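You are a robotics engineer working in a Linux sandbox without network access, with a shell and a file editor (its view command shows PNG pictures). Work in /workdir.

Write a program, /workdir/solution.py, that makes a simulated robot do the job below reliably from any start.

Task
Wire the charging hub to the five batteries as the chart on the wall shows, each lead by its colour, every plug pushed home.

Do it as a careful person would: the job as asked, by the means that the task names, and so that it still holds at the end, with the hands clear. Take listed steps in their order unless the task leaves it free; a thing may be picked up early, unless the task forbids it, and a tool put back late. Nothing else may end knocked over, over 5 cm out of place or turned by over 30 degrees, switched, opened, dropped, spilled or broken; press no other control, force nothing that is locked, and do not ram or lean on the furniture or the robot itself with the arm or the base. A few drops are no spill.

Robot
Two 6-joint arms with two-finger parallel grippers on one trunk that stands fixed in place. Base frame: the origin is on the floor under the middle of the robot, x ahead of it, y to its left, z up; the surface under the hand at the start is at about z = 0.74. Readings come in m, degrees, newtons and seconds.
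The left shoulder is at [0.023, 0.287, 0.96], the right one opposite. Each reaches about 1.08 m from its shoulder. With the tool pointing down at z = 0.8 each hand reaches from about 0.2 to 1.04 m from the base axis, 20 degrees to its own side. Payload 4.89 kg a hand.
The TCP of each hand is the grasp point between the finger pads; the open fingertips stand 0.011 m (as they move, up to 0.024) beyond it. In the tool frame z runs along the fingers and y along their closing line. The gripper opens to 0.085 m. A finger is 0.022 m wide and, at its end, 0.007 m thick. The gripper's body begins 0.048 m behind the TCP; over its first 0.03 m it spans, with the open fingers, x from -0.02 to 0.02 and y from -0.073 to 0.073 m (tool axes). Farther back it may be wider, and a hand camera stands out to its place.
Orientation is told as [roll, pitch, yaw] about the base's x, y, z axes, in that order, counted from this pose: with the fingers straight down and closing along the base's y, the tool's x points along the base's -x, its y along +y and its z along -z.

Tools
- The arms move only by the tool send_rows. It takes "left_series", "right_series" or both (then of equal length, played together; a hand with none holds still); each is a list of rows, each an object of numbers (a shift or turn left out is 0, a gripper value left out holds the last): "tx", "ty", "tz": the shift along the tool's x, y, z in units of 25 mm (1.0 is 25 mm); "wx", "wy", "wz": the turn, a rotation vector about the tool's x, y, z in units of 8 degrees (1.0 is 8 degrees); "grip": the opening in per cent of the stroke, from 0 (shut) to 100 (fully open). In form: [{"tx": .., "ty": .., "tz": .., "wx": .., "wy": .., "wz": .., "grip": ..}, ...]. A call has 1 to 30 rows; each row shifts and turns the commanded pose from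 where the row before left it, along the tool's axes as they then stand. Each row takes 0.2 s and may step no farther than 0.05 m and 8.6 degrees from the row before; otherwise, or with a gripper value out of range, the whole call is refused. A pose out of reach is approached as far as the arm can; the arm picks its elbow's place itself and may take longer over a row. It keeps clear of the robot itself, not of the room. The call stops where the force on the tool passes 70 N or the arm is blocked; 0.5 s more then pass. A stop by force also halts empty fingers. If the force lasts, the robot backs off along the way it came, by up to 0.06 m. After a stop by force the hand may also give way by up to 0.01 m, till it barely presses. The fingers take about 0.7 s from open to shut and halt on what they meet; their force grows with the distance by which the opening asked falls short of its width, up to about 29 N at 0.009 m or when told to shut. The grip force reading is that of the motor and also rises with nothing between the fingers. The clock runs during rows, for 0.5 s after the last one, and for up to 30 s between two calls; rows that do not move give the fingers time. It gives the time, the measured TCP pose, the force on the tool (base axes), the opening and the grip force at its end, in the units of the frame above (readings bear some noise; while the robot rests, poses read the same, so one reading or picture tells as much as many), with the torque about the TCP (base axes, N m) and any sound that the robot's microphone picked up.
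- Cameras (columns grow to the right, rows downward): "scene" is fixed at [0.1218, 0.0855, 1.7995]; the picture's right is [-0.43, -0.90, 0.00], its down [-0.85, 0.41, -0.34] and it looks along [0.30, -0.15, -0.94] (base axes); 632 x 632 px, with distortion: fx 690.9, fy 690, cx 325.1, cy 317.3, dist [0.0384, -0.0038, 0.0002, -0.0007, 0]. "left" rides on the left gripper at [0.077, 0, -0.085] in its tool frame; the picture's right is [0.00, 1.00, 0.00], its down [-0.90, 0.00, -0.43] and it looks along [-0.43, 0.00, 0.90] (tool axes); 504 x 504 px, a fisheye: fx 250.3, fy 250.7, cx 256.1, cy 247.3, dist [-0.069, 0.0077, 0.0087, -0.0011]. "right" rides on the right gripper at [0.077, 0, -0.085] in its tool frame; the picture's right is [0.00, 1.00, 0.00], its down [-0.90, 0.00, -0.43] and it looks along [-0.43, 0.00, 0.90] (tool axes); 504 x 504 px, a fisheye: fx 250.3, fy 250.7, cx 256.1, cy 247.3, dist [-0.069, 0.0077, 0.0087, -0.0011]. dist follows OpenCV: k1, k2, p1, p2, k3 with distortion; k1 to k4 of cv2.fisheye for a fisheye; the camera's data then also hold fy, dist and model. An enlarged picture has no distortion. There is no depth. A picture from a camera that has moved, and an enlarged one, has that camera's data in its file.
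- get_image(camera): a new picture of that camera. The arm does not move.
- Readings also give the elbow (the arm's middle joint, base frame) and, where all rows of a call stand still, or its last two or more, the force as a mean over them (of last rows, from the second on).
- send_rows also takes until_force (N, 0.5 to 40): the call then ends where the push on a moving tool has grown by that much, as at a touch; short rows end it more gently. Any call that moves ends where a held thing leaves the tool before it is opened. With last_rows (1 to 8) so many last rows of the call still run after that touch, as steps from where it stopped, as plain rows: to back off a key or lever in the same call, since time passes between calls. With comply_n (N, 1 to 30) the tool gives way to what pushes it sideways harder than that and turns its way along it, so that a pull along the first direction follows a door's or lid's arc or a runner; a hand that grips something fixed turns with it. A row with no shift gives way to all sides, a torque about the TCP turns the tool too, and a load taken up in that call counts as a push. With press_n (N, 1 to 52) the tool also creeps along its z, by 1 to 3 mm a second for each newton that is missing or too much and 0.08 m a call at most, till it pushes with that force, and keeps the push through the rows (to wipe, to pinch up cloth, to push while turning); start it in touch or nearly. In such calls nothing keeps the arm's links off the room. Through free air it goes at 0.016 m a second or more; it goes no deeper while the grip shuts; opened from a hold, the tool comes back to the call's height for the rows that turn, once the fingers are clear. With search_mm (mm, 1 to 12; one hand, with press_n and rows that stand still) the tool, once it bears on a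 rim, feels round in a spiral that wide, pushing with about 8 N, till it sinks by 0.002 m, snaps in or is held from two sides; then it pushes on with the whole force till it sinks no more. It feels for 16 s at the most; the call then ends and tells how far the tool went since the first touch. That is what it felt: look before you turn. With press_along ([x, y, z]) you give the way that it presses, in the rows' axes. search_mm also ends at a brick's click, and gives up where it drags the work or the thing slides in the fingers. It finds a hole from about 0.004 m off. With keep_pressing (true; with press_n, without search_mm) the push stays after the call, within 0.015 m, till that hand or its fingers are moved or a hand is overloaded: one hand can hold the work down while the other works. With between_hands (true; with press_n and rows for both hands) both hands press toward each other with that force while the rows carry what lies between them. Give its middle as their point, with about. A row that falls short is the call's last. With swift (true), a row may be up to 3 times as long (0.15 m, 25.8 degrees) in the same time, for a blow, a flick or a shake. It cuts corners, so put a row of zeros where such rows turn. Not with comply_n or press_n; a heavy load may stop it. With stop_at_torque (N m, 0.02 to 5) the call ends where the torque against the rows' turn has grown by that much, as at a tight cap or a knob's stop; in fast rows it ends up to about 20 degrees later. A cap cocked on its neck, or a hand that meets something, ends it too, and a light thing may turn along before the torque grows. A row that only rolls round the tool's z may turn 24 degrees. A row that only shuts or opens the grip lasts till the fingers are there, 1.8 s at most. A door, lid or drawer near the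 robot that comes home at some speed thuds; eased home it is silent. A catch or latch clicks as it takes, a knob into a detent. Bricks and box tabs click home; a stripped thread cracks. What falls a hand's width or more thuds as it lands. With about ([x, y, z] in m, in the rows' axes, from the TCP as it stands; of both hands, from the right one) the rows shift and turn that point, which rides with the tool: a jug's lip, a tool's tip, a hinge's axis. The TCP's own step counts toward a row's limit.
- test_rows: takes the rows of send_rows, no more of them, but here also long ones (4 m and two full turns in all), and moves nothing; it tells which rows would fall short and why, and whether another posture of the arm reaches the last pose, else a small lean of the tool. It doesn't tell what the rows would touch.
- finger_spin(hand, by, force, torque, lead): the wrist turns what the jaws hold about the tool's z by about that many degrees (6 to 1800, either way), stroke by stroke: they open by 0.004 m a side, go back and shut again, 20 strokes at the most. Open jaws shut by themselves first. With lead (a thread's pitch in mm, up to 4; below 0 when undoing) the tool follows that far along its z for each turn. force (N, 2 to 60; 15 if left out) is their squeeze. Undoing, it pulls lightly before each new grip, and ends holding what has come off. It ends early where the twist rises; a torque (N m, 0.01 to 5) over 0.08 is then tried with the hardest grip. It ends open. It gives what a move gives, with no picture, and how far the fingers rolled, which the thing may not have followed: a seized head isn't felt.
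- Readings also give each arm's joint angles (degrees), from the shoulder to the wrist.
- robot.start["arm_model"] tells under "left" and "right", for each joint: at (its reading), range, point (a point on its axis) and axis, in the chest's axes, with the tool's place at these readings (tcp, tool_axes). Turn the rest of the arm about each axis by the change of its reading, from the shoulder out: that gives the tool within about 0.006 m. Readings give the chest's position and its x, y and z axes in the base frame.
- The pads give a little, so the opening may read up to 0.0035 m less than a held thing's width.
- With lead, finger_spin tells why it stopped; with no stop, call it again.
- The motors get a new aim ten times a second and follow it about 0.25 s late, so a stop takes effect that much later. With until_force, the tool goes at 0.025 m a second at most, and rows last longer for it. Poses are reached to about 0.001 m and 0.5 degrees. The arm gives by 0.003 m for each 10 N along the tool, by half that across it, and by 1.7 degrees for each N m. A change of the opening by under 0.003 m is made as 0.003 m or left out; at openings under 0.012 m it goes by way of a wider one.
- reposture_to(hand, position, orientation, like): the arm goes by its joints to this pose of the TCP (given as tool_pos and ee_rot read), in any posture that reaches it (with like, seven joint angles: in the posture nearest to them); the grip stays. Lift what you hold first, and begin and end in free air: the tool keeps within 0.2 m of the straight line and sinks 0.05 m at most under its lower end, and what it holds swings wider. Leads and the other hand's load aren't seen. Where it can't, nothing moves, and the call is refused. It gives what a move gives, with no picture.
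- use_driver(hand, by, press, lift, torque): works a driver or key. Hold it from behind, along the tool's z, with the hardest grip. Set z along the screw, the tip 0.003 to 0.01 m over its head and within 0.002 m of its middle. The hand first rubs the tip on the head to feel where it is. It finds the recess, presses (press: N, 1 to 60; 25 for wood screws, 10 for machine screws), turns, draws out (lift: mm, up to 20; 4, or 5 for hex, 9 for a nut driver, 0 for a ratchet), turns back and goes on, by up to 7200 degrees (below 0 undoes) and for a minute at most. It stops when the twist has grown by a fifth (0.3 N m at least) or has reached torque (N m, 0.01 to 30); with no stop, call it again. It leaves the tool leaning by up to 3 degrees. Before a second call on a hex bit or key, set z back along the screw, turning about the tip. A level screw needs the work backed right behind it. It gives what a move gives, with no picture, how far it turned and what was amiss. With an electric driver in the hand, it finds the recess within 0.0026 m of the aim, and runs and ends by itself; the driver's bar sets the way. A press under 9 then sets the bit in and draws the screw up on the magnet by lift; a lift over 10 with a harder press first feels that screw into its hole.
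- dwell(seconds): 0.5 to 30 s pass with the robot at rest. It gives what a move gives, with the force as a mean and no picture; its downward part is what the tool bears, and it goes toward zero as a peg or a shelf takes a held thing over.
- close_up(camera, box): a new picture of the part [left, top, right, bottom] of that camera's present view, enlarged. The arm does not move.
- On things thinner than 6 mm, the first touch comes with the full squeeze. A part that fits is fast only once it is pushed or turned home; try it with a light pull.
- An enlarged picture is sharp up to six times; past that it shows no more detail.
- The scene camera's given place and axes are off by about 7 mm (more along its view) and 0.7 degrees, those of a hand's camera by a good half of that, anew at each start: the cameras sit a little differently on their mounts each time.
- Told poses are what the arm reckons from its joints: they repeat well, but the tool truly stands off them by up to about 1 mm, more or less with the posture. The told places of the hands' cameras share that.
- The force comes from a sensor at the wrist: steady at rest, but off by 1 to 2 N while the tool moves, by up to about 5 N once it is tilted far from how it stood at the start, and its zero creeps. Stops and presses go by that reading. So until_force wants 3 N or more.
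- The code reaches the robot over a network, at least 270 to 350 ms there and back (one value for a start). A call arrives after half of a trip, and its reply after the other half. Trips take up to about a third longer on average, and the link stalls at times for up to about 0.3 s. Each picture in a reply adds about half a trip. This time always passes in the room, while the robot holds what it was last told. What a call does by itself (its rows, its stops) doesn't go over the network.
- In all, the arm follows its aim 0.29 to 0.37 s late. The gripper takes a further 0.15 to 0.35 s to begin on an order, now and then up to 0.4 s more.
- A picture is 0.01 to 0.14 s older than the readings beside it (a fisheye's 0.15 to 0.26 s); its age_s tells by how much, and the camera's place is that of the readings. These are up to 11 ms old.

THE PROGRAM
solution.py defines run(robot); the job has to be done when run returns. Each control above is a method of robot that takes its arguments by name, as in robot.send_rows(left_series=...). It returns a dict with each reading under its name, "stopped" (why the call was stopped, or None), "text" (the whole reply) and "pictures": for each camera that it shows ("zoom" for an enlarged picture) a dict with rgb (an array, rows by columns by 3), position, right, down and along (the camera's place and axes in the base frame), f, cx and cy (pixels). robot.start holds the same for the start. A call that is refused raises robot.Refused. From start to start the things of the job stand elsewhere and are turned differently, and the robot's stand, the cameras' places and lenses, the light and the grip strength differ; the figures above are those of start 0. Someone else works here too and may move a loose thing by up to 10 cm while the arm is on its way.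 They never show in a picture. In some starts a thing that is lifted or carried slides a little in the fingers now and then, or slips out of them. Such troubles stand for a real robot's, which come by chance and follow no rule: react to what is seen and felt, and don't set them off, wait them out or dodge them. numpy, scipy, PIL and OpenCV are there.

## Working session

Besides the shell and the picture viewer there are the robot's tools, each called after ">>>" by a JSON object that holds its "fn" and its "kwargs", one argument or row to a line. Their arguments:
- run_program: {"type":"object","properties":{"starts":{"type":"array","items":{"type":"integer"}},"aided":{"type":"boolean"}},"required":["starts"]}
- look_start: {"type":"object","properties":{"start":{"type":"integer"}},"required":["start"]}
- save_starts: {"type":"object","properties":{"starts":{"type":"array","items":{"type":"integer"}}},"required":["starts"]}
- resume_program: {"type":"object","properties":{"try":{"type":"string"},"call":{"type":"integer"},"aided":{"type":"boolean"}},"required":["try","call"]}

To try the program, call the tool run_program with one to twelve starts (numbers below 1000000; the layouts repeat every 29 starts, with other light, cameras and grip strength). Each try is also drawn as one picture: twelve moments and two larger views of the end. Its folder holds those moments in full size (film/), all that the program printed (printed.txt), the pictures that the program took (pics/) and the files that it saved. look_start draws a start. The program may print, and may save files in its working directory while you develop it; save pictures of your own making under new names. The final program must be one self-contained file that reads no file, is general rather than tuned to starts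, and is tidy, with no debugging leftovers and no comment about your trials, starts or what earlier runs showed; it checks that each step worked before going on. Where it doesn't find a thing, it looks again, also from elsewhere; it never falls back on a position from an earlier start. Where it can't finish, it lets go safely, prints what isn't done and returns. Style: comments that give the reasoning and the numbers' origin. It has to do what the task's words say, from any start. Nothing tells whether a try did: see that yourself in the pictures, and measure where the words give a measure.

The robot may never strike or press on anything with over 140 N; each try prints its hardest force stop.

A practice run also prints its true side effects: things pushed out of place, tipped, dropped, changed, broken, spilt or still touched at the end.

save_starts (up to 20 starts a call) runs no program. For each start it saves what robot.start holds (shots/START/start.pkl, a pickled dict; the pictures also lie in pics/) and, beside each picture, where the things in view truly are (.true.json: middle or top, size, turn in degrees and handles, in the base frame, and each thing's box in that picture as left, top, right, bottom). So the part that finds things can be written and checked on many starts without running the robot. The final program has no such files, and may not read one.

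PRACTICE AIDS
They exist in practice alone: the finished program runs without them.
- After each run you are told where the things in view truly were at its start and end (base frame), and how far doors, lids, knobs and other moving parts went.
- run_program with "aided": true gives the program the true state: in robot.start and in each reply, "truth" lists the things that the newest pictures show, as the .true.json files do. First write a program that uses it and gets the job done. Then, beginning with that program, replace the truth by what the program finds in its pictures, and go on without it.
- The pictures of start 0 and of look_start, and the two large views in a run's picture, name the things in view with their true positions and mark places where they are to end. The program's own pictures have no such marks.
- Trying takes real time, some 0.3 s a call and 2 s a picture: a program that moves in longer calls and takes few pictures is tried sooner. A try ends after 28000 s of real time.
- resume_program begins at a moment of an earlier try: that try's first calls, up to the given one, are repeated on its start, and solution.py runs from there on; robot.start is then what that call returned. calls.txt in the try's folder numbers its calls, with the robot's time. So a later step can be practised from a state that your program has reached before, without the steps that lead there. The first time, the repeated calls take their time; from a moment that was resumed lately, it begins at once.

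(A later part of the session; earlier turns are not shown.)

```bash
cd /workdir; sed -n 1,480p dev/src/p4_job.py
```

```text
# --- The job -----------------------------------------------------------------
# A way to take hold of something: with which arm, where, and how far open.
Hold = namedtuple("Hold", "arm pose opening")


def standing_on(level, point, angles, opening):
    """The pose whose z runs through the point, with a fingertip on the level."""
    pose = Pose(point, angles)
    corners = pose.point([(i * PAD_HALF_WIDTH, j * (opening / 2 + PAD_THICKNESS), FINGERTIP)
                          for i in (-1, 1) for j in (-1, 1)])
    return pose.shifted((level - corners[:, 2].min()) / pose.axes[2, 2] * pose.axes[:, 2])


def holding(held, front, heading, roll=0.0):
    """The pose that lays a held plug (given at ORIGIN) level, its front at a place."""
    turn = turned(heading, roll) @ held.axes.T
    return Pose(front - turn @ held.front, angles_of(turn))


def gripped(plug, arm):
    """The plug, given at ORIGIN, once the fingers have shut on it.

    The pads centre it and turn it square to them.  But its edges stick on them,
    so they roll it only part of the way, and not at all if they stay too far apart.
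    """
    yaw, tilt, _ = arm.pose.angles
    stuck = plug.on_its_side or arm.opening > plug.kind.width + 0.0015
    axes = turned(yaw, 0, plug.pitch) @ turned(0, plug.roll if stuck else (plug.roll + tilt) / 2)
    held = replace(plug, front=plug.middle + BODY_LENGTH / 2 * axes[:, 0], axes=axes)
    held = held.carried(arm.pose, ORIGIN)
    return replace(held, front=held.front * (1, 0, 1))


def other_end(key):
    return key[0], SMALL if key[1] is WIDE else WIDE


class Job:
    def __init__(self, robot):
        self.robot = robot
        self.arms = {kind: Arm(robot, kind.hand) for kind in KINDS}
        self.bench = BENCH_GUESS
        self.ports = {}             # kind: its five ports
        self.middle = None          # half way between the two middle ports
        self.chart = {}             # (colour, kind): port number
        self.plugged = set()        # the (colour, kind) that sit in their ports
        self.short = {}             # those of them that were seen not to be home, as Plug
        self.tries = Counter()      # steps spent on each plug
        self.moves = Counter()      # those of them that were to free it
        self.misses = Counter()     # failures to grip it since it was last moved
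        self.top = None             # the latest TopView of the bench
        self.loose = []             # the plugs that it shows lying there

    # Getting to know the place

    def find_ports(self):
        """Find both rows of ports and calibrate each hand's camera on its row."""
        # Sights are (distance, yaw, slant, tilt).  Turns about all three axes tell a
        # shifted camera from shifted ports, two distances tell it from a turned one.
        first_sights = [(0.22, 0, 47, 0), (0.22, 0, 38, 0), (0.22, 0, 30, 0)]
        sights = [(0.20, 35, 45, 0), (0.17, 0, 30, 0), (0.20, -35, 45, 0), (0.20, 0, 38, -22),
                  (0.27, 0, 42, 0), (0.20, 0, 38, 22), (0.18, 0, 42, 0), (0.19, -35, 33, 0),
                  (0.19, 35, 33, 0), (0.26, 0, 30, 0), (0.19, 0, 30, 22), (0.19, 0, 30, -22)]
        for x, y in ((None, None), (0.50, 0.15), (0.60, 0.25), (0.45, 0.30)):
            if x:
                move_together({arm: [arm.command.at_height(1.0), Pose((x, arm.side * y, 1.05))]
                               for arm in self.arms.values()}, STROKE)
            rough = {kind: spot_station(arm.look(), kind)
                     for kind, arm in self.arms.items() if kind not in self.ports}
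            middles = {kind: find_port_row(views[0], kind, rough[kind])
                       for kind, views in self.view_rows(rough, first_sights, 1).items()}
            for kind, views in self.view_rows(middles, sights, 6).items():
                result = adjust_ports(views, kind, middles[kind])
                if result:
                    self.ports[kind], self.arms[kind].mount_error = result
            if len(self.ports) == len(KINDS):
                self.middle = np.mean([ports[2] for ports in self.ports.values()], axis=0)
                self.bench = self.middle[2] - PORT_HEIGHT
                return
        raise GiveUp("the ports of hub and batteries were not found")

    def view_rows(self, middles, sights, count):
        """Pictures of each row from the first few sights that its arm has room for.

        A single one is a first search and shows all, several are enlarged.
        """
        poses, views = {}, {}
        for kind, middle in middles.items():
            candidates = [] if middle is None else [looking_at(middle, *sight) for sight in sights]
            poses[kind] = [pose for pose in candidates if self.arms[kind].has_room(pose)][:count]
        for number in range(max(map(len, poses.values()), default=0)):
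            arms = {kind: self.arms[kind] for kind in poses if number < len(poses[kind])}
            move_together({arm: [poses[kind][number]] for kind, arm in arms.items()}, STROKE)
            for kind, arm in arms.items():
                view = arm.look() if count == 1 else arm.zoom(middles[kind], 2 * kind.pitch + 0.01)
                views.setdefault(kind, []).append(view)
        return views

    def learn_colours(self):
        """Take the bench's colour as each camera sees it."""
        self.withdraw()
        for kind, arm in self.arms.items():
            patch = self.ports[kind][2] - 0.12 * X - PORT_HEIGHT * Z
            tint = chroma(arm.look().rectify(patch, -Y, -X, (0.4, 0.2), 0.004))
            arm.bench_chroma = np.median(tint.real) + 1j * np.median(tint.imag)

    def find_chart(self):
        """Read the chart, which hangs on the wall behind the ports."""
        arm = self.arms_for(self.middle)[0]
        for aside, up, distance in ((0, 0.2, 0.38), (0, 0.25, 0.46),
                                    (-0.1, 0.2, 0.38), (0.1, 0.2, 0.38)):
            centre = self.middle + (WALL_DISTANCE, aside, up)
            pose = looking_at(centre, distance, 0, 45)
            self.make_room(arm, pose)
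            arm.move(pose, opening=STROKE)
            self.chart = read_chart(arm.zoom(centre, 0.24), centre)
            if self.chart:
                return
        raise GiveUp("the chart could not be read")

    def arms_for(self, point):
        """Both arms, the one on the point's side first."""
        return sorted(self.arms.values(), key=lambda arm: -arm.side * point[1])

    def seated(self, key):
        """A plug as it sits when it is home."""
        row = self.ports[key[1]]
        return Plug(*key, row[self.chart[key]], turned(heading_of(row[0] - row[-1]) - 90))

    def anchor(self, key):
        """Where a plug's cord is fixed, if its other end is plugged in or in the other hand."""
        other = other_end(key)
        if other in self.plugged:
            return self.seated(other).tail
        both_hold = all(arm.holds(BODY_THICKNESS) for arm in self.arms.values())
        return self.arms[other[1]].pose.position if both_hold else None

    def course(self, colour):
        """Points along a lead as it will lie once it is wired.

        From the two plugs its springy cord runs in about half an ellipse, whose
        arc is 2 (a^1.5 + b^1.5)^(2/3); 15 mm go into the drop to the bench.
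        """
        ends = [self.seated((colour, kind)) for kind in KINDS]
        half = (ends[0].tail - ends[1].tail) / 2
        depth = (((CORD_LENGTH - 0.015) / 2) ** 1.5 - np.linalg.norm(half) ** 1.5) ** (2 / 3)
        phase = np.linspace(0, np.pi, 60)[:, None]
        arc = ends[1].tail + half * (1 + np.cos(phase)) - depth * np.sin(phase) * X
        return np.vstack([arc, *(end.middle for end in ends)])

    # Looking at the leads

    def survey(self, **lookout):
        """The plugs that lie loose on the bench; also notes which sit in their ports."""
        self.withdraw(**lookout)
        level = self.bench + 0.006      # between the tops of cords and of plugs
        x, y, _ = self.middle
        self.top = TopView([arm.look() for arm in self.arms.values()], (x - 0.11, y, level),
                           (1.26, 0.4), 0.0015, bare=(x - BENCH_DEPTH + 0.008, x - 0.015))
        in_port = {}
        for key in self.chart:
            seated = self.seated(key)
            body = [self.top.shows_at(seated.ahead(-back)) for back in (0.008, 0.016, 0.024)]
            shows = np.median(self.top.sample(self.top.strength[key[0]], body)) > 0.5
            if shows != (key in self.plugged):
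                self.check_port(key)    # a tug on its cord may have pulled it out
            if key in self.plugged:
                in_port[key] = body[1]
        self.loose = []
        for colour in COLOURS:
            wanted = [kind for kind in KINDS if (colour, kind) not in self.plugged]
            plugs = [plug for plug in (self.top.plugs(colour) if wanted else [])
                     if all(np.linalg.norm(plug.middle - place) > 0.02
                            for key, place in in_port.items() if key[0] == colour)][:len(wanted)]
            if len(plugs) == len(wanted):
                plugs.sort(key=lambda plug: (plug.kind is SMALL, -plug.front[1]))
                plugs = [replace(plug, kind=kind) for plug, kind in zip(plugs, wanted)]
            self.loose += plugs
        return [plug for plug in self.loose if self.tries[plug.key] < MAX_TRIES]

    def hidden_plugs(self):
        """Stand-ins for plugs that don't show, placed where their cords are lost."""
        plugs = []
        for key in self.chart.keys() - self.plugged:
            if other_end(key) in self.plugged and self.tries[key] < MAX_TRIES:
                for place in self.top.trace_cord(self.seated(other_end(key)))[-1:]:
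                    axes = turned(place.heading + 180)
                    front = place.point + (BODY_LENGTH + SLEEVE_LENGTH) * axes[:, 0]
                    plugs.append(Plug(*key, front, axes))
        return plugs

    def loose_plugs(self):
        """The plugs still to be worked on; if none shows, look from higher up as well."""
        if len(self.plugged) == len(self.chart):
            return []
        return self.survey() or self.survey(back=0.02, out=0.02, height=0.32) or self.hidden_plugs()

    def examine(self, arm, plug):
        """The plug as an enlarged picture shows it, with that picture from above."""
        view = arm.zoom(plug.middle, 0.045)
        top = TopView([view], np.append(plug.middle[:2], self.bench + 0.006), (0.12, 0.12), 0.001)
        rough = min(top.plugs(plug.colour), default=None,
                    key=lambda seen: np.linalg.norm(seen.front - plug.front))
        kinds = [kind for kind in KINDS if (plug.colour, kind) not in self.plugged]
        return rough and fit_loose_plug(view, rough, kinds, self.bench), top

    def check_port(self, key):
        """The plug as it sits in its port, or None.

        The guess is a plug that has stopped before its snap, 3 mm short; from
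        there its reflection in the hub's face doesn't mislead the fit.  If that
        fits badly, another lead may have levered the plug askew.
        """
        straight = self.seated(key).moved(-0.0035 * X)
        view = self.arms[key[1]].zoom(straight.middle, 0.035)
        fits = []
        for twist in (0, 14, -14, 28, -28):
            guess = replace(straight, axes=turned(straight.heading + twist))
            fits.append(Outline(view, guess).fit(guess, IN_PORT))
            if fits[-1][1] > 0.6:
                break
        plug, share = max(fits, key=itemgetter(1))
        if share < 0.35:
            self.plugged.discard(key)
            return None
        self.plugged.add(key)
        return plug

    def inspect(self):
        """Look closely at all ports; true if every plug is there and home."""
        self.withdraw()
        move_together({arm: [looking_at(self.ports[kind][2], 0.2, 0, 28)]
                       for kind, arm in self.arms.items()}, STROKE)
        self.short = {plug.key: plug for plug in map(self.check_port, self.chart)
                      if plug and not self.is_home(plug)}
        return len(self.plugged) == len(self.chart) and not self.short

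    def is_home(self, plug):
        """Whether it sits deep and straight, within twice what a picture can tell."""
        seated = self.seated(plug.key)
        return ((seated.front - plug.front)[0] < 0.0012
                and abs(plug.heading - seated.heading) < 4.5 and abs(plug.pitch) < 8)

    # Planning

    def clearance(self, pose, opening):
        """How far the hand stays from wall, trunk, hub, batteries and plugs in their ports."""
        # Boxes are: x from, x to, middle y, half length, height.
        boxes = [(self.middle[0] + WALL_DISTANCE, np.inf, 0.0, np.inf, np.inf),
                 (-np.inf, TRUNK_FRONT, 0.0, np.inf, TRUNK_TOP - self.bench)]
        for kind, ports in self.ports.items():
            length, depth, height = kind.box
            x, y, _ = ports[2]
            boxes.append((x, x + depth, y, length / 2, height))
            if kind is SMALL:       # the batteries stand in a low tray
                boxes.append((x - 0.005, x + depth, y, length / 2 + 0.012, 0.012))
        for key in self.plugged:
            x, y, _ = self.seated(key).front
            boxes += [(x - BODY_LENGTH - 0.001, x, y, key[1].width / 2, PORT_HEIGHT + 0.0045),
                      (x - BODY_LENGTH - SLEEVE_LENGTH, x, y, 0.003, PORT_HEIGHT + 0.003)]
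        x, y, z = (pose.point(gripper_points(opening)) - self.bench * Z).T
        return min(np.max([near - x, x - far, abs(y - middle) - half, z - top], axis=0).min()
                   for near, far, middle, half, top in boxes)

    def holds_at(self, arm, point, yaws, slants, opening, height=0.0):
        """The holds round a point, at these yaws and (tilt, lean), that have room."""
        for tilt, lean in slants:
            for yaw in yaws:
                # A leaning pad grips with its low corner, so that must come to the point.
                place = point + 0.0002 * lean * turned(yaw)[:, 0]
                pose = standing_on(self.bench + height, place, (yaw, tilt, lean), opening)
                if arm.has_room(pose) and self.clearance(pose, opening) > 0.0025:
                    yield Hold(arm, pose, opening)

    def grips(self, plug, top=None):
        """The holds that are fit for plugging in, the best first.

        Tilting the hand clears hub and batteries, tilting or leaning it keeps
        the wrist off the shoulder.  But a tilt lifts one finger: past max_tilt,
        or with the other one standing on a cord, it squeezes the plug out.  Only
        the full tilt lifts that finger over a cord on its own side.
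        """
        blocked, cord_at_left, cord_at_right = top.crowding(plug) if top else (False,) * 3
        if blocked or plug.on_its_side:
            return []
        slants, tilt = [(0, 0)], plug.kind.max_tilt
        if cord_at_left != cord_at_right:
            slants += [(tilt if cord_at_left else -tilt, 0)]
        elif not cord_at_left:
            slants += [(share * tilt, 0) for share in (0.55, -0.55, 1, -1)]
            slants += [(tilt, lean) for lean in (14, 27) for tilt in (0, 8, -8)]
        yaws, sign = [plug.heading], np.sign(plug.heading)
        if abs(plug.heading) > 120:
            # The last joint ends near half a turn: go round the other way, or stay
            # 10 degrees short, which the play between the fingers allows.
            yaws += [plug.heading - sign * less for less in (360, 10, 350)]
        return list(self.holds_at(self.arms[plug.kind], plug.ahead(-GRIP_PLACE), yaws, slants,
                                  plug.kind.width + 2 * GRIP_PLAY))

    def pinches(self, plug, top=None):
        """Rough holds that will do to move a plug, those clear of other leads first.

        Askew and leaning far, the hand finds room nearly everywhere.  The
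        fingertips stay 2 mm up, since they grow by that much as they shut, or
        else high enough to pass over a cord.
        """
        top, holds = top or self.top, []
        foreign = top.foreign(plug.colour)
        obstacles = foreign + 10 * top.thick(foreign)       # fingers can't stand on a plug
        slants = [(0, lean) for lean in (0, 20, -20, 30, -30, -40, -50)]
        # More skew would catch it by two corners; 16 mm along, the pads still have 10 mm of it.
        for skew, along in ((0, 0), (0, -9), (0, 9), (25, 0), (-25, 0), (0, -16), (0, 16)):
            yaw = (plug.heading + skew + 180) % 360 - 180
            point = plug.middle + 0.001 * along * plug.axes[:, 0]
            opening = plug.kind.width + 2 * GRIP_PLAY + 0.0005 * abs(skew)
            clutter = top.cut_out(obstacles, top.shows_at(point), yaw,
                                  (2 * PAD_HALF_WIDTH, opening + 2 * PAD_THICKNESS)).mean()
            if clutter < 0.15 and abs(yaw) < 160:       # one cord covers about 0.1
                height = OVER_CORD if clutter > 0.02 else 0.002
                holds += [(round(25 * clutter), hold) for hold in self.holds_at(
                    self.arms_for(point)[0], point, [yaw], slants, opening, height)]
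        return [hold for _, hold in sorted(holds, key=itemgetter(0))]

    def presses(self, plug, top=None):
        """Holds with the fingertips on top of a plug that lies near the ports or the trunk.

        Turned this way the hand is narrow enough to come within 20.5 mm of them.
        """
        way, distance = self.way_out(plug.middle)
        if way is None or plug.on_its_side:
            return []
        points = [plug.middle + along * plug.axes[:, 0] - min(0.004, distance - 0.0205) * way
                  for along in (0.0, -0.008, 0.008)]
        return [hold for arm in self.arms_for(plug.middle) for point in points
                for hold in self.holds_at(arm, point, [0], [(0, 0)], 0.006, BODY_THICKNESS)]

    def way_out(self, point):
        """The way from the ports or the trunk, if a point is near them, and its distance."""
        to_face, to_trunk = self.distance_to_face(point), point[0] - TRUNK_FRONT
        if to_trunk < NEAR_TRUNK:
            return X, to_trunk
        return -X if to_face < NEAR_FACE else None, to_face

    def distance_to_face(self, point):
        """From a point to the nearer of hub and batteries, if it lies before one."""
        return min([ports[2][0] - point[0] for kind, ports in self.ports.items()
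                    if abs(point[1] - ports[2][1]) < kind.box[0] / 2 + 0.035], default=1.0)

    def harm(self, first, then):
        """How much harder it makes the work to wire one lead before another.

        Each is given as its loose plugs.  The weights only rank the reasons.
        """
        colour, other = first[0].colour, then[0].colour
        course = self.course(colour)
        # A later lead has to come up round the earlier ones.  So those go first that have
        # little slack or are half done, unless they make no headway.
        harm = (6 * max(0.0, np.ptp(self.course(other)[:, 1]) - np.ptp(course[:, 1]))
                + 4 * any((other, kind) in self.plugged for kind in KINDS)
                + max(0, *(self.tries[plug.key] - MAX_TRIES // 3 for plug in first)))
        for plug in then:
            # It may get buried, which is worst near the ports.
            near = self.distance_to_face(plug.middle) < NEAR_FACE + 0.015
            harm += (5 if near else 2) * covering(course, plug.ahead(-GRIP_PLACE))
            # Its cord may have to go round the other's plug, and near the ports it levers that out.
            port, own = self.seated((colour, plug.kind)).front, self.seated(plug.key).front
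            side = self.arms[plug.kind].side
            wraps = side * own[1] < side * port[1] < side * plug.middle[1]
            harm += (1 + wraps) * np.interp((port - plug.middle)[0], (0.04, 0.14), (1.5, 0))
        for plug in first:      # the other lead may lie on top, or where the fingers must go
            blocked, *cords = self.top.crowding(plug, other)
            covered_at = self.top.covered_at(plug, then)
            harm += (np.interp(covered_at, (0.05, 0.15, CORD_LENGTH, 1), (2.5, 0.6, 0.6, 0))
                     + 3 * blocked + 0.7 * any(cords))
        return harm

    def next_lead(self, loose):
        """The loose plugs of the lead that begins the least harmful order of leads."""
        leads = {plug.colour: [end for end in loose if end.colour == plug.colour] for plug in loose}
        harms = {(a, b): self.harm(leads[a], leads[b]) for a, b in permutations(leads, 2)}
        best = min(permutations(leads),
                   key=lambda order: sum(harms[pair] for pair in combinations(order, 2)))
        return leads[best[0]]

    def drawbacks(self, plug, places):
        """How bad each of these places on the bench would be for the plug."""
        foreign, pixel = self.top.foreign(plug.colour), self.top.resolution
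        clutter = cv2.GaussianBlur(foreign, (0, 0), 0.014 / pixel)
        to_plugs = pixel * cv2.distanceTransform(
            (self.top.thick(foreign) == 0).astype(np.uint8), cv2.DIST_L2, 5)
        clutter += 8 * (0.04 - to_plugs).clip(0)        # leave room for the fingers
        arm = self.arms[plug.kind]
        upright, tilted = (np.array([arm.has_room(Pose(place + ahead * X)) for place in places])
                           for ahead in (-0.015, 0.02))
        to_face = np.array([self.distance_to_face(place) for place in places])
        to_edge = places[:, 0] - self.middle[0] + BENCH_DEPTH
        to_come = {colour for colour, _ in self.chart.keys() - self.plugged} - {plug.colour}
        covers = sum(covering(self.course(colour), places) for colour in to_come)
        return (4 * self.top.sample(clutter, places) + 0.3 * covers
                + 0.1 * ~upright + 2 * ~(upright | tilted)
                + 30 * (NEAR_FACE + 0.02 - to_face).clip(0) + 30 * (0.05 - to_edge).clip(0))

    def free_places(self, plug):
        """Places on the bench where the plug would be easy to grip, the best first.

        A cord that is fixed at its other end twists as it loops, and so rolls
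        the plug over; drawn nearly straight, it turns the plug back.
        """
        x, y = np.meshgrid(self.middle[0] - np.arange(0.085, 0.21, 0.015),
                           self.middle[1] + np.arange(-0.42, 0.42, 0.015))
        level = np.full(x.size, self.bench + BODY_THICKNESS / 2)
        places = np.column_stack([x.ravel(), y.ravel(), level])
        costs = self.drawbacks(plug, places) + np.linalg.norm(places - plug.middle, axis=1)
        for end in self.loose:
            if end.key == other_end(plug.key):      # neither loop the cord nor drag that end along
                span = np.linalg.norm(places - end.tail, axis=1) / CORD_LENGTH
                costs += 2 * (0.86 - span).clip(0) + 2.5 * (span - 1.04).clip(0)
        anchor = self.anchor(plug.key)
        if anchor is not None:
            span = np.linalg.norm(places - anchor, axis=1) / CORD_LENGTH
            costs += (3.0 if abs(plug.roll) > 12 else 0.7) * (0.86 - span).clip(0)
            costs[span > 0.92] = np.inf
        return places[np.argsort(costs)][:np.isfinite(costs).sum()]

    # Moving

    def raised(self, pose):
        return pose.at_height(max(pose.position[2], self.bench + TRAVEL_HEIGHT))

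    def hover(self, pose):
        """Above a pose, where neither fingers nor trunk hide what lies at it from the camera."""
        yaw, _, lean = pose.angles
        pose = pose.shifted(0.0018 * max(-lean, 0) * turned(yaw)[:, 0])
        return self.raised(pose.shifted(max(TRUNK_FRONT - pose.point(CAMERA_PLACE)[0], 0) * X))

    def withdraw(self, back=0.07, out=0.12, height=0.23):
        """Lift both hands clear, to where each sees its half of the bench."""
        paths = {}
        for kind, arm in self.arms.items():
            x, y, _ = self.ports[kind][2]
            lookout = Pose((x - back, y + arm.side * out, self.bench + height))
            if arm.command.gap(lookout) > 0.01:
                paths[arm] = [self.raised(arm.command), lookout]
        if paths:
            move_together(paths)

    def make_room(self, arm, pose):
        """Send the other hand outward if this one is to come too near it."""
        other = next(other for other in self.arms.values() if other is not arm)
        lack = HANDS_APART - other.side * (other.command.position[1] - pose.position[1])
        if lack > 0.02:
            other.shift(lack * other.side * Y)

    def go_over(self, arm, pose, opening):
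        """Take an empty hand to travel height over a pose, if it can go down there."""
        self.make_room(arm, pose)
        path = self.raised(arm.command), self.hover(pose)
        return arm.can_reach(*path, self.raised(pose), pose) and arm.move(*path, opening=opening)

    def approach(self, plug, find_holds):
        """Bring a hand over a plug: (hold, plug and bench as seen from there), or None.

        The hand goes down only on a plug that it has just seen from above, for
        the survey is coarse and someone may have moved the plug since.
        """
        def is_under_hand(hold):
            return hold.arm is arm and arm.command.gap(self.hover(hold.pose)) < 0.03

        arm, top = None, None
        for looks in range(4):
            holds = find_holds(plug, top)[:10]
            if looks > 1:       # don't waver between holds that each look best from the other
                holds.sort(key=is_under_hand, reverse=True)
            for hold in holds:
                if is_under_hand(hold):
                    if arm.can_reach(self.raised(hold.pose), hold.pose):
                        if abs(arm.opening - hold.opening) > 0.002:
                            arm.open(hold.opening)
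                        return hold, plug, top
                    continue
```

```bash
cd /workdir; sed -n 480,960p dev/src/p4_job.py
```

```text
                    continue
                if arm not in (None, hold.arm):
                    self.withdraw()
                if self.go_over(*hold):
                    arm = hold.arm
                    break
            else:
                return None
            plug, top = self.examine(arm, plug)
            if plug is None:
                return None
        return None

    def touch_down(self, arm, pose, beyond=0.004):
        """Go down to a pose by feel; gives how far above it the fingers met something."""
        down = pose.axes[:, 2]
        if not arm.move(self.raised(pose), pose.shifted(-0.03 * down), pose.shifted(-0.016 * down)):
            return np.inf
        arm.move(pose.shifted(beyond * down), step=0.0018, until_force=TOUCH)
        return arm.pose.position[2] - pose.position[2]

    @staticmethod
    def seize(arm, plug):
        """Shut the fingers on a plug, unless something else has got between them.

        They first go only to the plug's width, where a cord beside it is felt.
        The full squeeze would crush that cord and shoot the plug out.
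        """
        width = plug.width_between(arm.pose.angles[1])
        if arm.open(width) and arm.opening < width + 0.001:
            arm.close()

    def lower(self, arm):
        """Bring what the fingers hold down by feel, so that it can't fall when they open."""
        if arm.holds(2 * CORD_RADIUS):
            arm.move(arm.command.at_height(self.bench + FINGERTIP - 0.004),
                     step=0.0018, until_force=TOUCH)

    def let_go(self, arm, opening):
        """Open no wider than that, so as not to touch a neighbour, and leave upward."""
        arm.open(opening)
        clear = arm.command.shifted(-0.02 * arm.command.axes[:, 2])
        arm.move(clear, self.raised(clear))

    def way_up(self, arm, plug):
        """The path that lifts a gripped plug to travel height.

        Backing off slackens the cord and draws the blade from under other leads.
        Lifted right under plugs that sit in their ports, the cord would lever them
        out; so it is first drawn away to where their cords have come down.
        """
        clear, way = arm.command.shifted(-0.02 * arm.command.axes[:, 2]), turned(plug.heading)[:, 0]
        others_in = any(colour != plug.colour for colour, _ in self.plugged)
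        lack = others_in * max(0.0, 0.12 - (self.middle - plug.middle)[0])
        for out, back in product((lack, lack / 2, 0.0), (0.05, 0.015)):
            near, low, far = (clear.shifted(-distance * way - shift * X)
                              for distance, shift in ((0.015, 0), (0.015, out), (back, out)))
            if all(self.clearance(pose, arm.opening) > 0.002 and arm.has_room(pose)
                   for pose in (near, low, far)):
                return near, low, self.raised(far)
        return clear, clear, self.raised(clear)

    def carry(self, arm, held, goal):
        """Take a held plug over the top to a pose; true if the hand got there."""
        self.make_room(arm, goal)
        start, over = self.raised(arm.command), self.raised(goal)
        if not arm.can_reach(start, over, goal):
            return False
        anchor = self.anchor(held.key)
        if anchor is None or np.linalg.norm(goal.position - anchor) < 0.7 * CORD_LENGTH:
            return arm.move(start, over, goal, goal)
        # Little slack is left: go the last 0.1 m by feel, in case the cord is caught.
        way = start.position - over.position
        near = over.shifted(min(0.1, np.linalg.norm(way)) * unit(way))
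        return arm.move(start, near) and arm.move(over, goal, goal, until_force=12)

    # Handling loose plugs

    def take(self, plug):
        """Grip a plug where it lies, fit for plugging in; gives it as it was seen, or None."""
        found = self.approach(plug, self.grips)
        self.misses[plug.key] += 1 if found else 2      # without a hold a second try is no use
        if not found:
            return None
        (arm, pose, opening), plug, top = found
        height, upright = self.touch_down(arm, pose), not pose.angles[1:].any()
        if height < 0.002 and not (upright and any(top.crowding(plug))):
            self.seize(arm, plug)
        if height < 0.0055 and upright and not arm.shut:
            # Upright fingers can pass over a cord and take the plug by its upper half.
            arm.move(pose.shifted(max(height, OVER_CORD) * Z), opening=opening)
            self.seize(arm, plug)
        if arm.holds(plug.kind.width):
            self.misses[plug.key] = 0
            return plug
        self.let_go(arm, opening)
        return None

    def pick_up(self, plugs):
        """Lift one or both ends of a lead: (arm, plug as held at ORIGIN, as it lay) for each.

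        With an end in each hand, neither gets dragged or twisted over while the
        other is plugged in.  The hands carry them in step, to keep the cord slack.
        """
        taken = {}
        for plug in plugs:
            seen = self.take(plug)
            if not seen:
                for arm in taken:
                    self.let_go(arm, arm.opening + 2 * GRIP_PLAY)
                return []
            taken[self.arms[seen.kind]] = seen
        grips = [(arm, gripped(plug, arm), plug) for arm, plug in taken.items()]
        paths = {arm: self.way_up(arm, plug) for arm, plug in taken.items()}
        if len(grips) == 2:
            place = self.seated(plugs[0].key).tail
            for arm, held, _ in grips:
                paths[arm] += self.raised(holding(held, place, 0.0)),
                place = place - arm.side * HANDS_APART * Y
        if not move_together(paths):
            # Go on with one plug at most, so that the hands can't pull against each other.
            grips.sort(key=lambda grip: not grip[0].holds(BODY_THICKNESS))
            for grip in grips[1:]:
                self.put_down(*grip)
            del grips[1:]
        return grips

    def layings(self, arm, held, plug):
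        """Poses that lay a held plug on a free place, pointing away from its other end."""
        anchor = self.anchor(plug.key)
        for place in self.free_places(plug):
            heading = plug.heading if anchor is None else heading_of(place - anchor)
            heading = np.clip(heading, -120, 120)       # well within the last joint's range
            front = place + BODY_LENGTH / 2 * turned(heading)[:, 0]
            poses = [holding(held, front, heading, held.roll + tilt) for tilt in (0, 12, -12)]
            yield from islice((pose for pose in poses if arm.has_room(pose)
                               and self.clearance(pose, 0.03) > 0.004), 1)

    def put_down(self, arm, held, plug):
        """Lay a held plug on a free place, or else back where it lay."""
        back = holding(held, plug.front, plug.heading, held.roll)
        for pose in (*islice(self.layings(arm, held, plug), 8), back):
            if not arm.holds(2 * CORD_RADIUS) or self.carry(arm, held, pose.shifted(0.018 * Z)):
                break
        self.lower(arm)
        opening = max(arm.opening, held.kind.width) + 2 * GRIP_PLAY
        if held.on_its_side and arm.holds(BODY_THICKNESS):
            self.tip_over(arm, opening, side=(-1) ** self.moves[plug.key])
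        self.let_go(arm, opening)

    def tip_over(self, arm, opening, side):
        """Lay a plug flat that stands on its side between the fingers.

        A fingertip sweeps across, just higher than a flat plug.  The cord's twist
        may turn the plug back, so a second try should go to the other side.
        """
        arm.open(opening)
        start = standing_on(self.bench + BODY_THICKNESS + 0.0012, arm.command.position,
                            arm.command.angles, opening)
        end = start.shifted(side * 0.026 * turned(start.angles[0])[:, 1])
        if self.clearance(end, opening) > 0.002:
            arm.move(start, end, step=0.004)

    def move_aside(self, plug):
        """Pinch a plug anyhow and lay it on a free place."""
        found = self.approach(plug, self.pinches)
        if not found:
            return False
        (arm, pose, opening), plug, _ = found
        if self.touch_down(arm, pose, beyond=0.0) < 0.003:
            self.seize(arm, plug)
        if not arm.holds(BODY_THICKNESS):
            self.let_go(arm, opening)
            return False
        held = gripped(plug, arm)
        arm.move(*self.way_up(arm, plug))
        self.put_down(arm, held, plug)
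        return True

    def drag_out(self, plug):
        """Draw a plug away from the ports or the trunk under the fingertips.

        They grip its top only a little better than the bench grips its underside.
        So they go slowly, and stop before they can have slipped to within 5 mm of
        its edge, where they would roll it over.
        """
        found = self.approach(plug, self.presses)
        if found:
            (arm, pose, _), plug, _ = found
            if -0.0025 < self.touch_down(arm, pose) < 0.006:
                way, _ = self.way_out(plug.middle)
                overlap = (plug.middle - pose.position) @ way + PAD_HALF_WIDTH + plug.kind.width / 2
                stroke = np.clip(2 * (overlap - 0.005), 0.01, 0.029)    # they slip half of it
                arm.shift(-0.002 * Z)       # about 7 N
                arm.shift(stroke * way, step=0.001, until_force=12)
            arm.move(self.raised(arm.command))
        return bool(found)

    def tows(self, plug):
        """Short pulls on a plug's cord that bring it to a better place, the best first.

        Each is a hold on the cord and where to take it.  The fingers cross no
        other lead, for the cord would hook it and might pull it from its port.
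        """
        foreign, anchor = self.top.foreign(plug.colour), self.anchor(plug.key)
        tows, places, doubts = [], [], []
        for cord, arm in product(self.top.trace_cord(plug)[1:60:2], self.arms.values()):
            clutter = self.top.cut_out(foreign, cord.point, cord.heading, (0.028, 0.032))
            if not cord.shows or clutter.any():
                continue
            slants = [(0, 0), (6, 0), (-6, 0)]
            yaw = (cord.heading + 100) % 180 - 100      # a cord can be gripped either way round
            hold = next(self.holds_at(arm, cord.point, [yaw], slants, 0.014), None)
            for turn, length in product((0, 30, -30, 60, -60), (0.03, 0.06, 0.1)) if hold else []:
                way = -length * turned(cord.heading + turn)[:, 0]
                end = standing_on(self.bench + OVER_CORD, cord.point + way, (yaw + turn, 0, 0),
                                  hold.opening)
                # The cord draws straight, and then the plug trails behind the fingers.
                rest = cord.point + way - plug.middle
                pull = np.linalg.norm(rest) - cord.length - BODY_LENGTH / 2 - SLEEVE_LENGTH
                taut = anchor is not None and (
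                    np.linalg.norm(cord.point + way - anchor) > 0.85 * (CORD_LENGTH - cord.length))
                crosses = self.top.cut_out(foreign, cord.point + way / 2, cord.heading + turn,
                                           (length, 0.012)).any()
                if (pull > 0.015 and not taut and not crosses and arm.has_room(end)
                        and self.clearance(end, hold.opening) > 0.005):
                    tows.append((hold, end))
                    places.append(plug.middle + pull * unit(rest))
                    # Far from the fingers the plug follows less surely; the far arm is second best.
                    doubts.append(2 * cord.length + 0.3 * (arm.side * cord.point[1] < 0))
        after = self.drawbacks(plug, np.array(places)) if tows else []
        return [tows[number] for number in np.argsort(after + np.array(doubts))]

    def tow(self, plug):
        """Pull a plug some way by its cord."""
        for (arm, pose, opening), end in self.tows(plug)[:8]:
            self.make_room(arm, end)
            path = pose.shifted(0.005 * Z), end
            if arm.can_reach(self.raised(pose), *path) and self.go_over(arm, pose, opening):
                if self.touch_down(arm, self.onto_cord(arm, pose, plug.colour)) < 0.002:
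                    arm.close(2 * CORD_RADIUS - 0.0013)     # firm, without crushing it
                    if arm.opening < 2 * CORD_RADIUS + 0.001 and arm.move(path[0]):
                        arm.move(end, until_force=6)        # in case the cord is caught
                self.let_go(arm, opening)
                return True
        return False

    def onto_cord(self, arm, pose, colour):
        """The pose, shifted sideways to where a look from above shows the cord."""
        point = np.append(pose.point(FINGERTIP * Z)[:2], self.bench + CORD_RADIUS)
        top = TopView([arm.zoom(point, 0.04)], point, (0.08, 0.08), 0.001)
        across = top.cut_out(top.strength[colour], point, pose.angles[0], (0.016, 0.04)).mean(1)
        score, (right, _) = best_match(cv2.blur(across[None], (3, 1)))
        shifted = pose.shifted(-right * top.resolution * turned(pose.angles[0])[:, 1])
        return shifted if score > 0.3 and self.clearance(shifted, arm.opening) > 0.002 else pose

    # Plugging in

    def plug_in(self, arm, held):
        """Push a held plug home in its port and let go; false if it stays in the hand."""
        kind, seated = held.kind, self.seated(held.key)
        port, (ahead, left, _) = seated.front, seated.axes.T

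        def pose_at(tip):
            return holding(held, tip - kind.blade * ahead, seated.heading)

        def tip_miss():
            return held.carried(ORIGIN, arm.pose).tip - port

        def fits():
            return (held and arm.holds(kind.width)
                    and self.clearance(pose_at(port + kind.blade * ahead), kind.width) > 0.0005)

        # From here the camera sees plug and port in one picture, so that its own
        # errors drop out.  A leaning hand must hold the plug lower for that.
        look_from = pose_at(port - 0.012 * ahead - 0.00015 * abs(held.pitch) * Z)
        if not (arm.holds(kind.width) and self.clearance(look_from, kind.width) > 0.002
                and self.carry(arm, held, look_from)):
            return False
        held, view = self.measure_hold(arm, held, HELD)
        seen_port = find_port(view, kind, port, 0.004, margin=0.001)
        port = port if seen_port is None else (port + seen_port) / 2
        # A port takes a blade that is about 1 mm off, so these aims cover twice that.
        aims = ((0, 0), (0, 0), (0, -1.4), (0, 1.4), (1, 0), (-1, 0))
        for number, (aside, up) in enumerate(aims):
            if number:
                # Touching the face above the port tells the camera how far away the plug is.
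                arm.move(pose_at(port - 0.006 * ahead + 0.005 * Z))
                arm.shift(0.014 * ahead, step=0.0012, until_force=TOUCH)
                held, _ = self.measure_hold(arm, held, SLID,
                                            lambda plug: (plug.tip - port) @ ahead / 0.0004)
                arm.shift(-0.005 * ahead)
            if not fits():
                return False
            aim = 0.001 * (aside * left + up * Z)
            arm.move(pose_at(port + aim - 0.006 * ahead))
            arm.shift(aim - 0.003 * ahead - tip_miss())     # the arm misses by up to 1 mm
            if self.push_home(arm, kind, ahead, lambda: tip_miss() @ ahead):
                self.let_go(arm, kind.width + 2 * GRIP_PLAY)
                self.plugged.add(held.key)
                return True
        return False

    @staticmethod
    def measure_hold(arm, held, spread, contact=None):
        """How the plug sits in the fingers now, for it may have slid; and the picture."""
        guess = held.carried(ORIGIN, arm.pose)
        view = arm.zoom(guess.ahead(-0.012), 0.032)
        seen, share = Outline(view, guess).fit(guess, spread, contact)
        return seen.carried(arm.pose, ORIGIN) if share > 0.4 else None, view

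    @staticmethod
    def push_home(arm, kind, ahead, depth):
        """Push the plug in; true if it is fast, else it is drawn out again.

        Only if a light push gets the blade into the port follows a firm one,
        just over the 30 N that a plug may need.  A plug that snaps is home; if
        none is heard, it must be deep enough and stand a light pull.
        """
        arm.shift((kind.blade + 0.006 - depth()) * ahead, step=0.0012, until_force=12)
        if depth() > 0.001 and not arm.heard_snap:
            arm.shift(0.018 * ahead, step=0.0012, until_force=31)
        snapped = arm.heard_snap
        arm.relax()
        if snapped:
            return True
        deep = depth() > kind.blade - 0.0015
        pull = {"step": 0.0015, "until_force": 6} if deep else {}
        return not arm.shift(-(depth() + 0.006) * ahead, **pull) and deep and arm.holds(kind.width)

    def plug_in_again(self, plug):
        """Take a plug out that sits short or askew in its port, and push it in anew.

        Leaning back, the hand has room to turn with a plug that sits askew.
        """
        self.tries[plug.key] += 1
        self.plugged.discard(plug.key)      # so that it is no obstacle to the hand
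        self.withdraw()
        arm, opening = self.arms[plug.kind], plug.kind.width + 2 * GRIP_PLAY
        place = plug.ahead(-GRIP_PLACE)
        holds = self.holds_at(arm, place, [plug.heading, 0.6 * plug.heading],
                              [(0, lean) for lean in (0, 14, 27)], opening,
                              height=place[2] - BODY_THICKNESS / 2 - self.bench)
        hold = next((hold for hold in holds if self.go_over(*hold)), None)
        if hold and self.touch_down(arm, hold.pose, beyond=0.0) < 0.003:
            self.seize(arm, plug)
        if not arm.holds(plug.kind.width):
            self.let_go(arm, opening)
            self.plugged.add(plug.key)
            return
        held = gripped(plug, arm)
        arm.shift(-0.015 * plug.axes[:, 0], step=0.003)
        del self.short[plug.key]
        if not self.plug_in(arm, held):
            self.put_down(arm, held, plug.moved((-0.07, 0, BODY_THICKNESS / 2 - PORT_HEIGHT)))

    # The whole

    def free(self, plug):
        """Make a plug easier to take; false if there is no way."""
        self.moves[plug.key] += 1
        ways = self.move_aside, self.drag_out, self.tow
        if not any(way(plug) for way in (ways if self.moves[plug.key] % 4 else ways[::-1])):
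            return False
        self.misses[plug.key] = 0
        return True

    def work_on(self, loose):
        """One step: wire the next lead, or free a plug of it or one that it would trap."""
        plugs = self.next_lead(loose)
        course = self.course(plugs[0].colour)
        stuck = [plug for plug in loose if self.misses[plug.key] >= 2 or not self.grips(plug)]
        for plug in loose:
            # Behind wired leads there is hardly room to free a plug that is stuck near the
            # ports, and one near the trunk they would push off the bench.
            trapped = (covering(course, plug.ahead(-GRIP_PLACE)) > 0.6
                       or plug in stuck and self.way_out(plug.middle)[0] is not None)
            if trapped and plug not in plugs and self.moves[plug.key] < 4 and self.free(plug):
                return
        self.tries.update(plug.key for plug in plugs)
        if any(plug in stuck and self.free(plug) for plug in plugs):
            return
        # The end that is less sure to be gripped comes first.  If it can't be freed,
        # plugging in the other may draw it out.
        plugs = [plug for plug in plugs if plug not in stuck] or plugs
        plugs.sort(key=lambda plug: (bool(self.grips(plug, self.top)),
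                                     not any(self.top.crowding(plug))))
        if sum(self.arms[plug.kind].side * plug.middle[1] for plug in plugs) < HANDS_APART + 0.1:
            del plugs[1:]
        failed = []
        for arm, held, plug in self.pick_up(plugs):
            if not self.plug_in(arm, held):
                arm.move(self.raised(arm.command))
                failed.append((arm, held, plug))
        for grip in failed:
            self.put_down(*grip)

    def wire(self):
        self.find_ports()
        self.learn_colours()
        self.find_chart()
        for _ in range(len(self.chart) * MAX_TRIES):
            loose = self.loose_plugs()
            if loose:
                self.work_on(loose)
                continue
            believed = set(self.plugged)
            if self.inspect():
                return
            short = [plug for key, plug in self.short.items() if self.tries[key] < MAX_TRIES]
            if short:
                self.plug_in_again(short[0])
            elif believed <= self.plugged:
                break
        raise GiveUp("some plugs could not be found, gripped or pushed home")

    def stand_clear(self):
        """End with open hands, well above everything."""
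        for arm in self.arms.values():
            if arm.shut:
                self.lower(arm)
                self.let_go(arm, arm.opening + 2 * GRIP_PLAY)
        if self.middle is not None:
            self.withdraw()


def run(robot):
    job = Job(robot)
    try:
        job.wire()
    except (GiveUp, robot.Refused) as reason:
        print(f"Stopped early: {reason}.")
        for colour, kind in ((colour, kind) for colour in COLOURS for kind in KINDS):
            if (colour, kind) not in job.plugged - job.short.keys():
                print(f"Not done: the {colour} lead's {kind.name} plug is not home in its port.")
    job.stand_clear()
```

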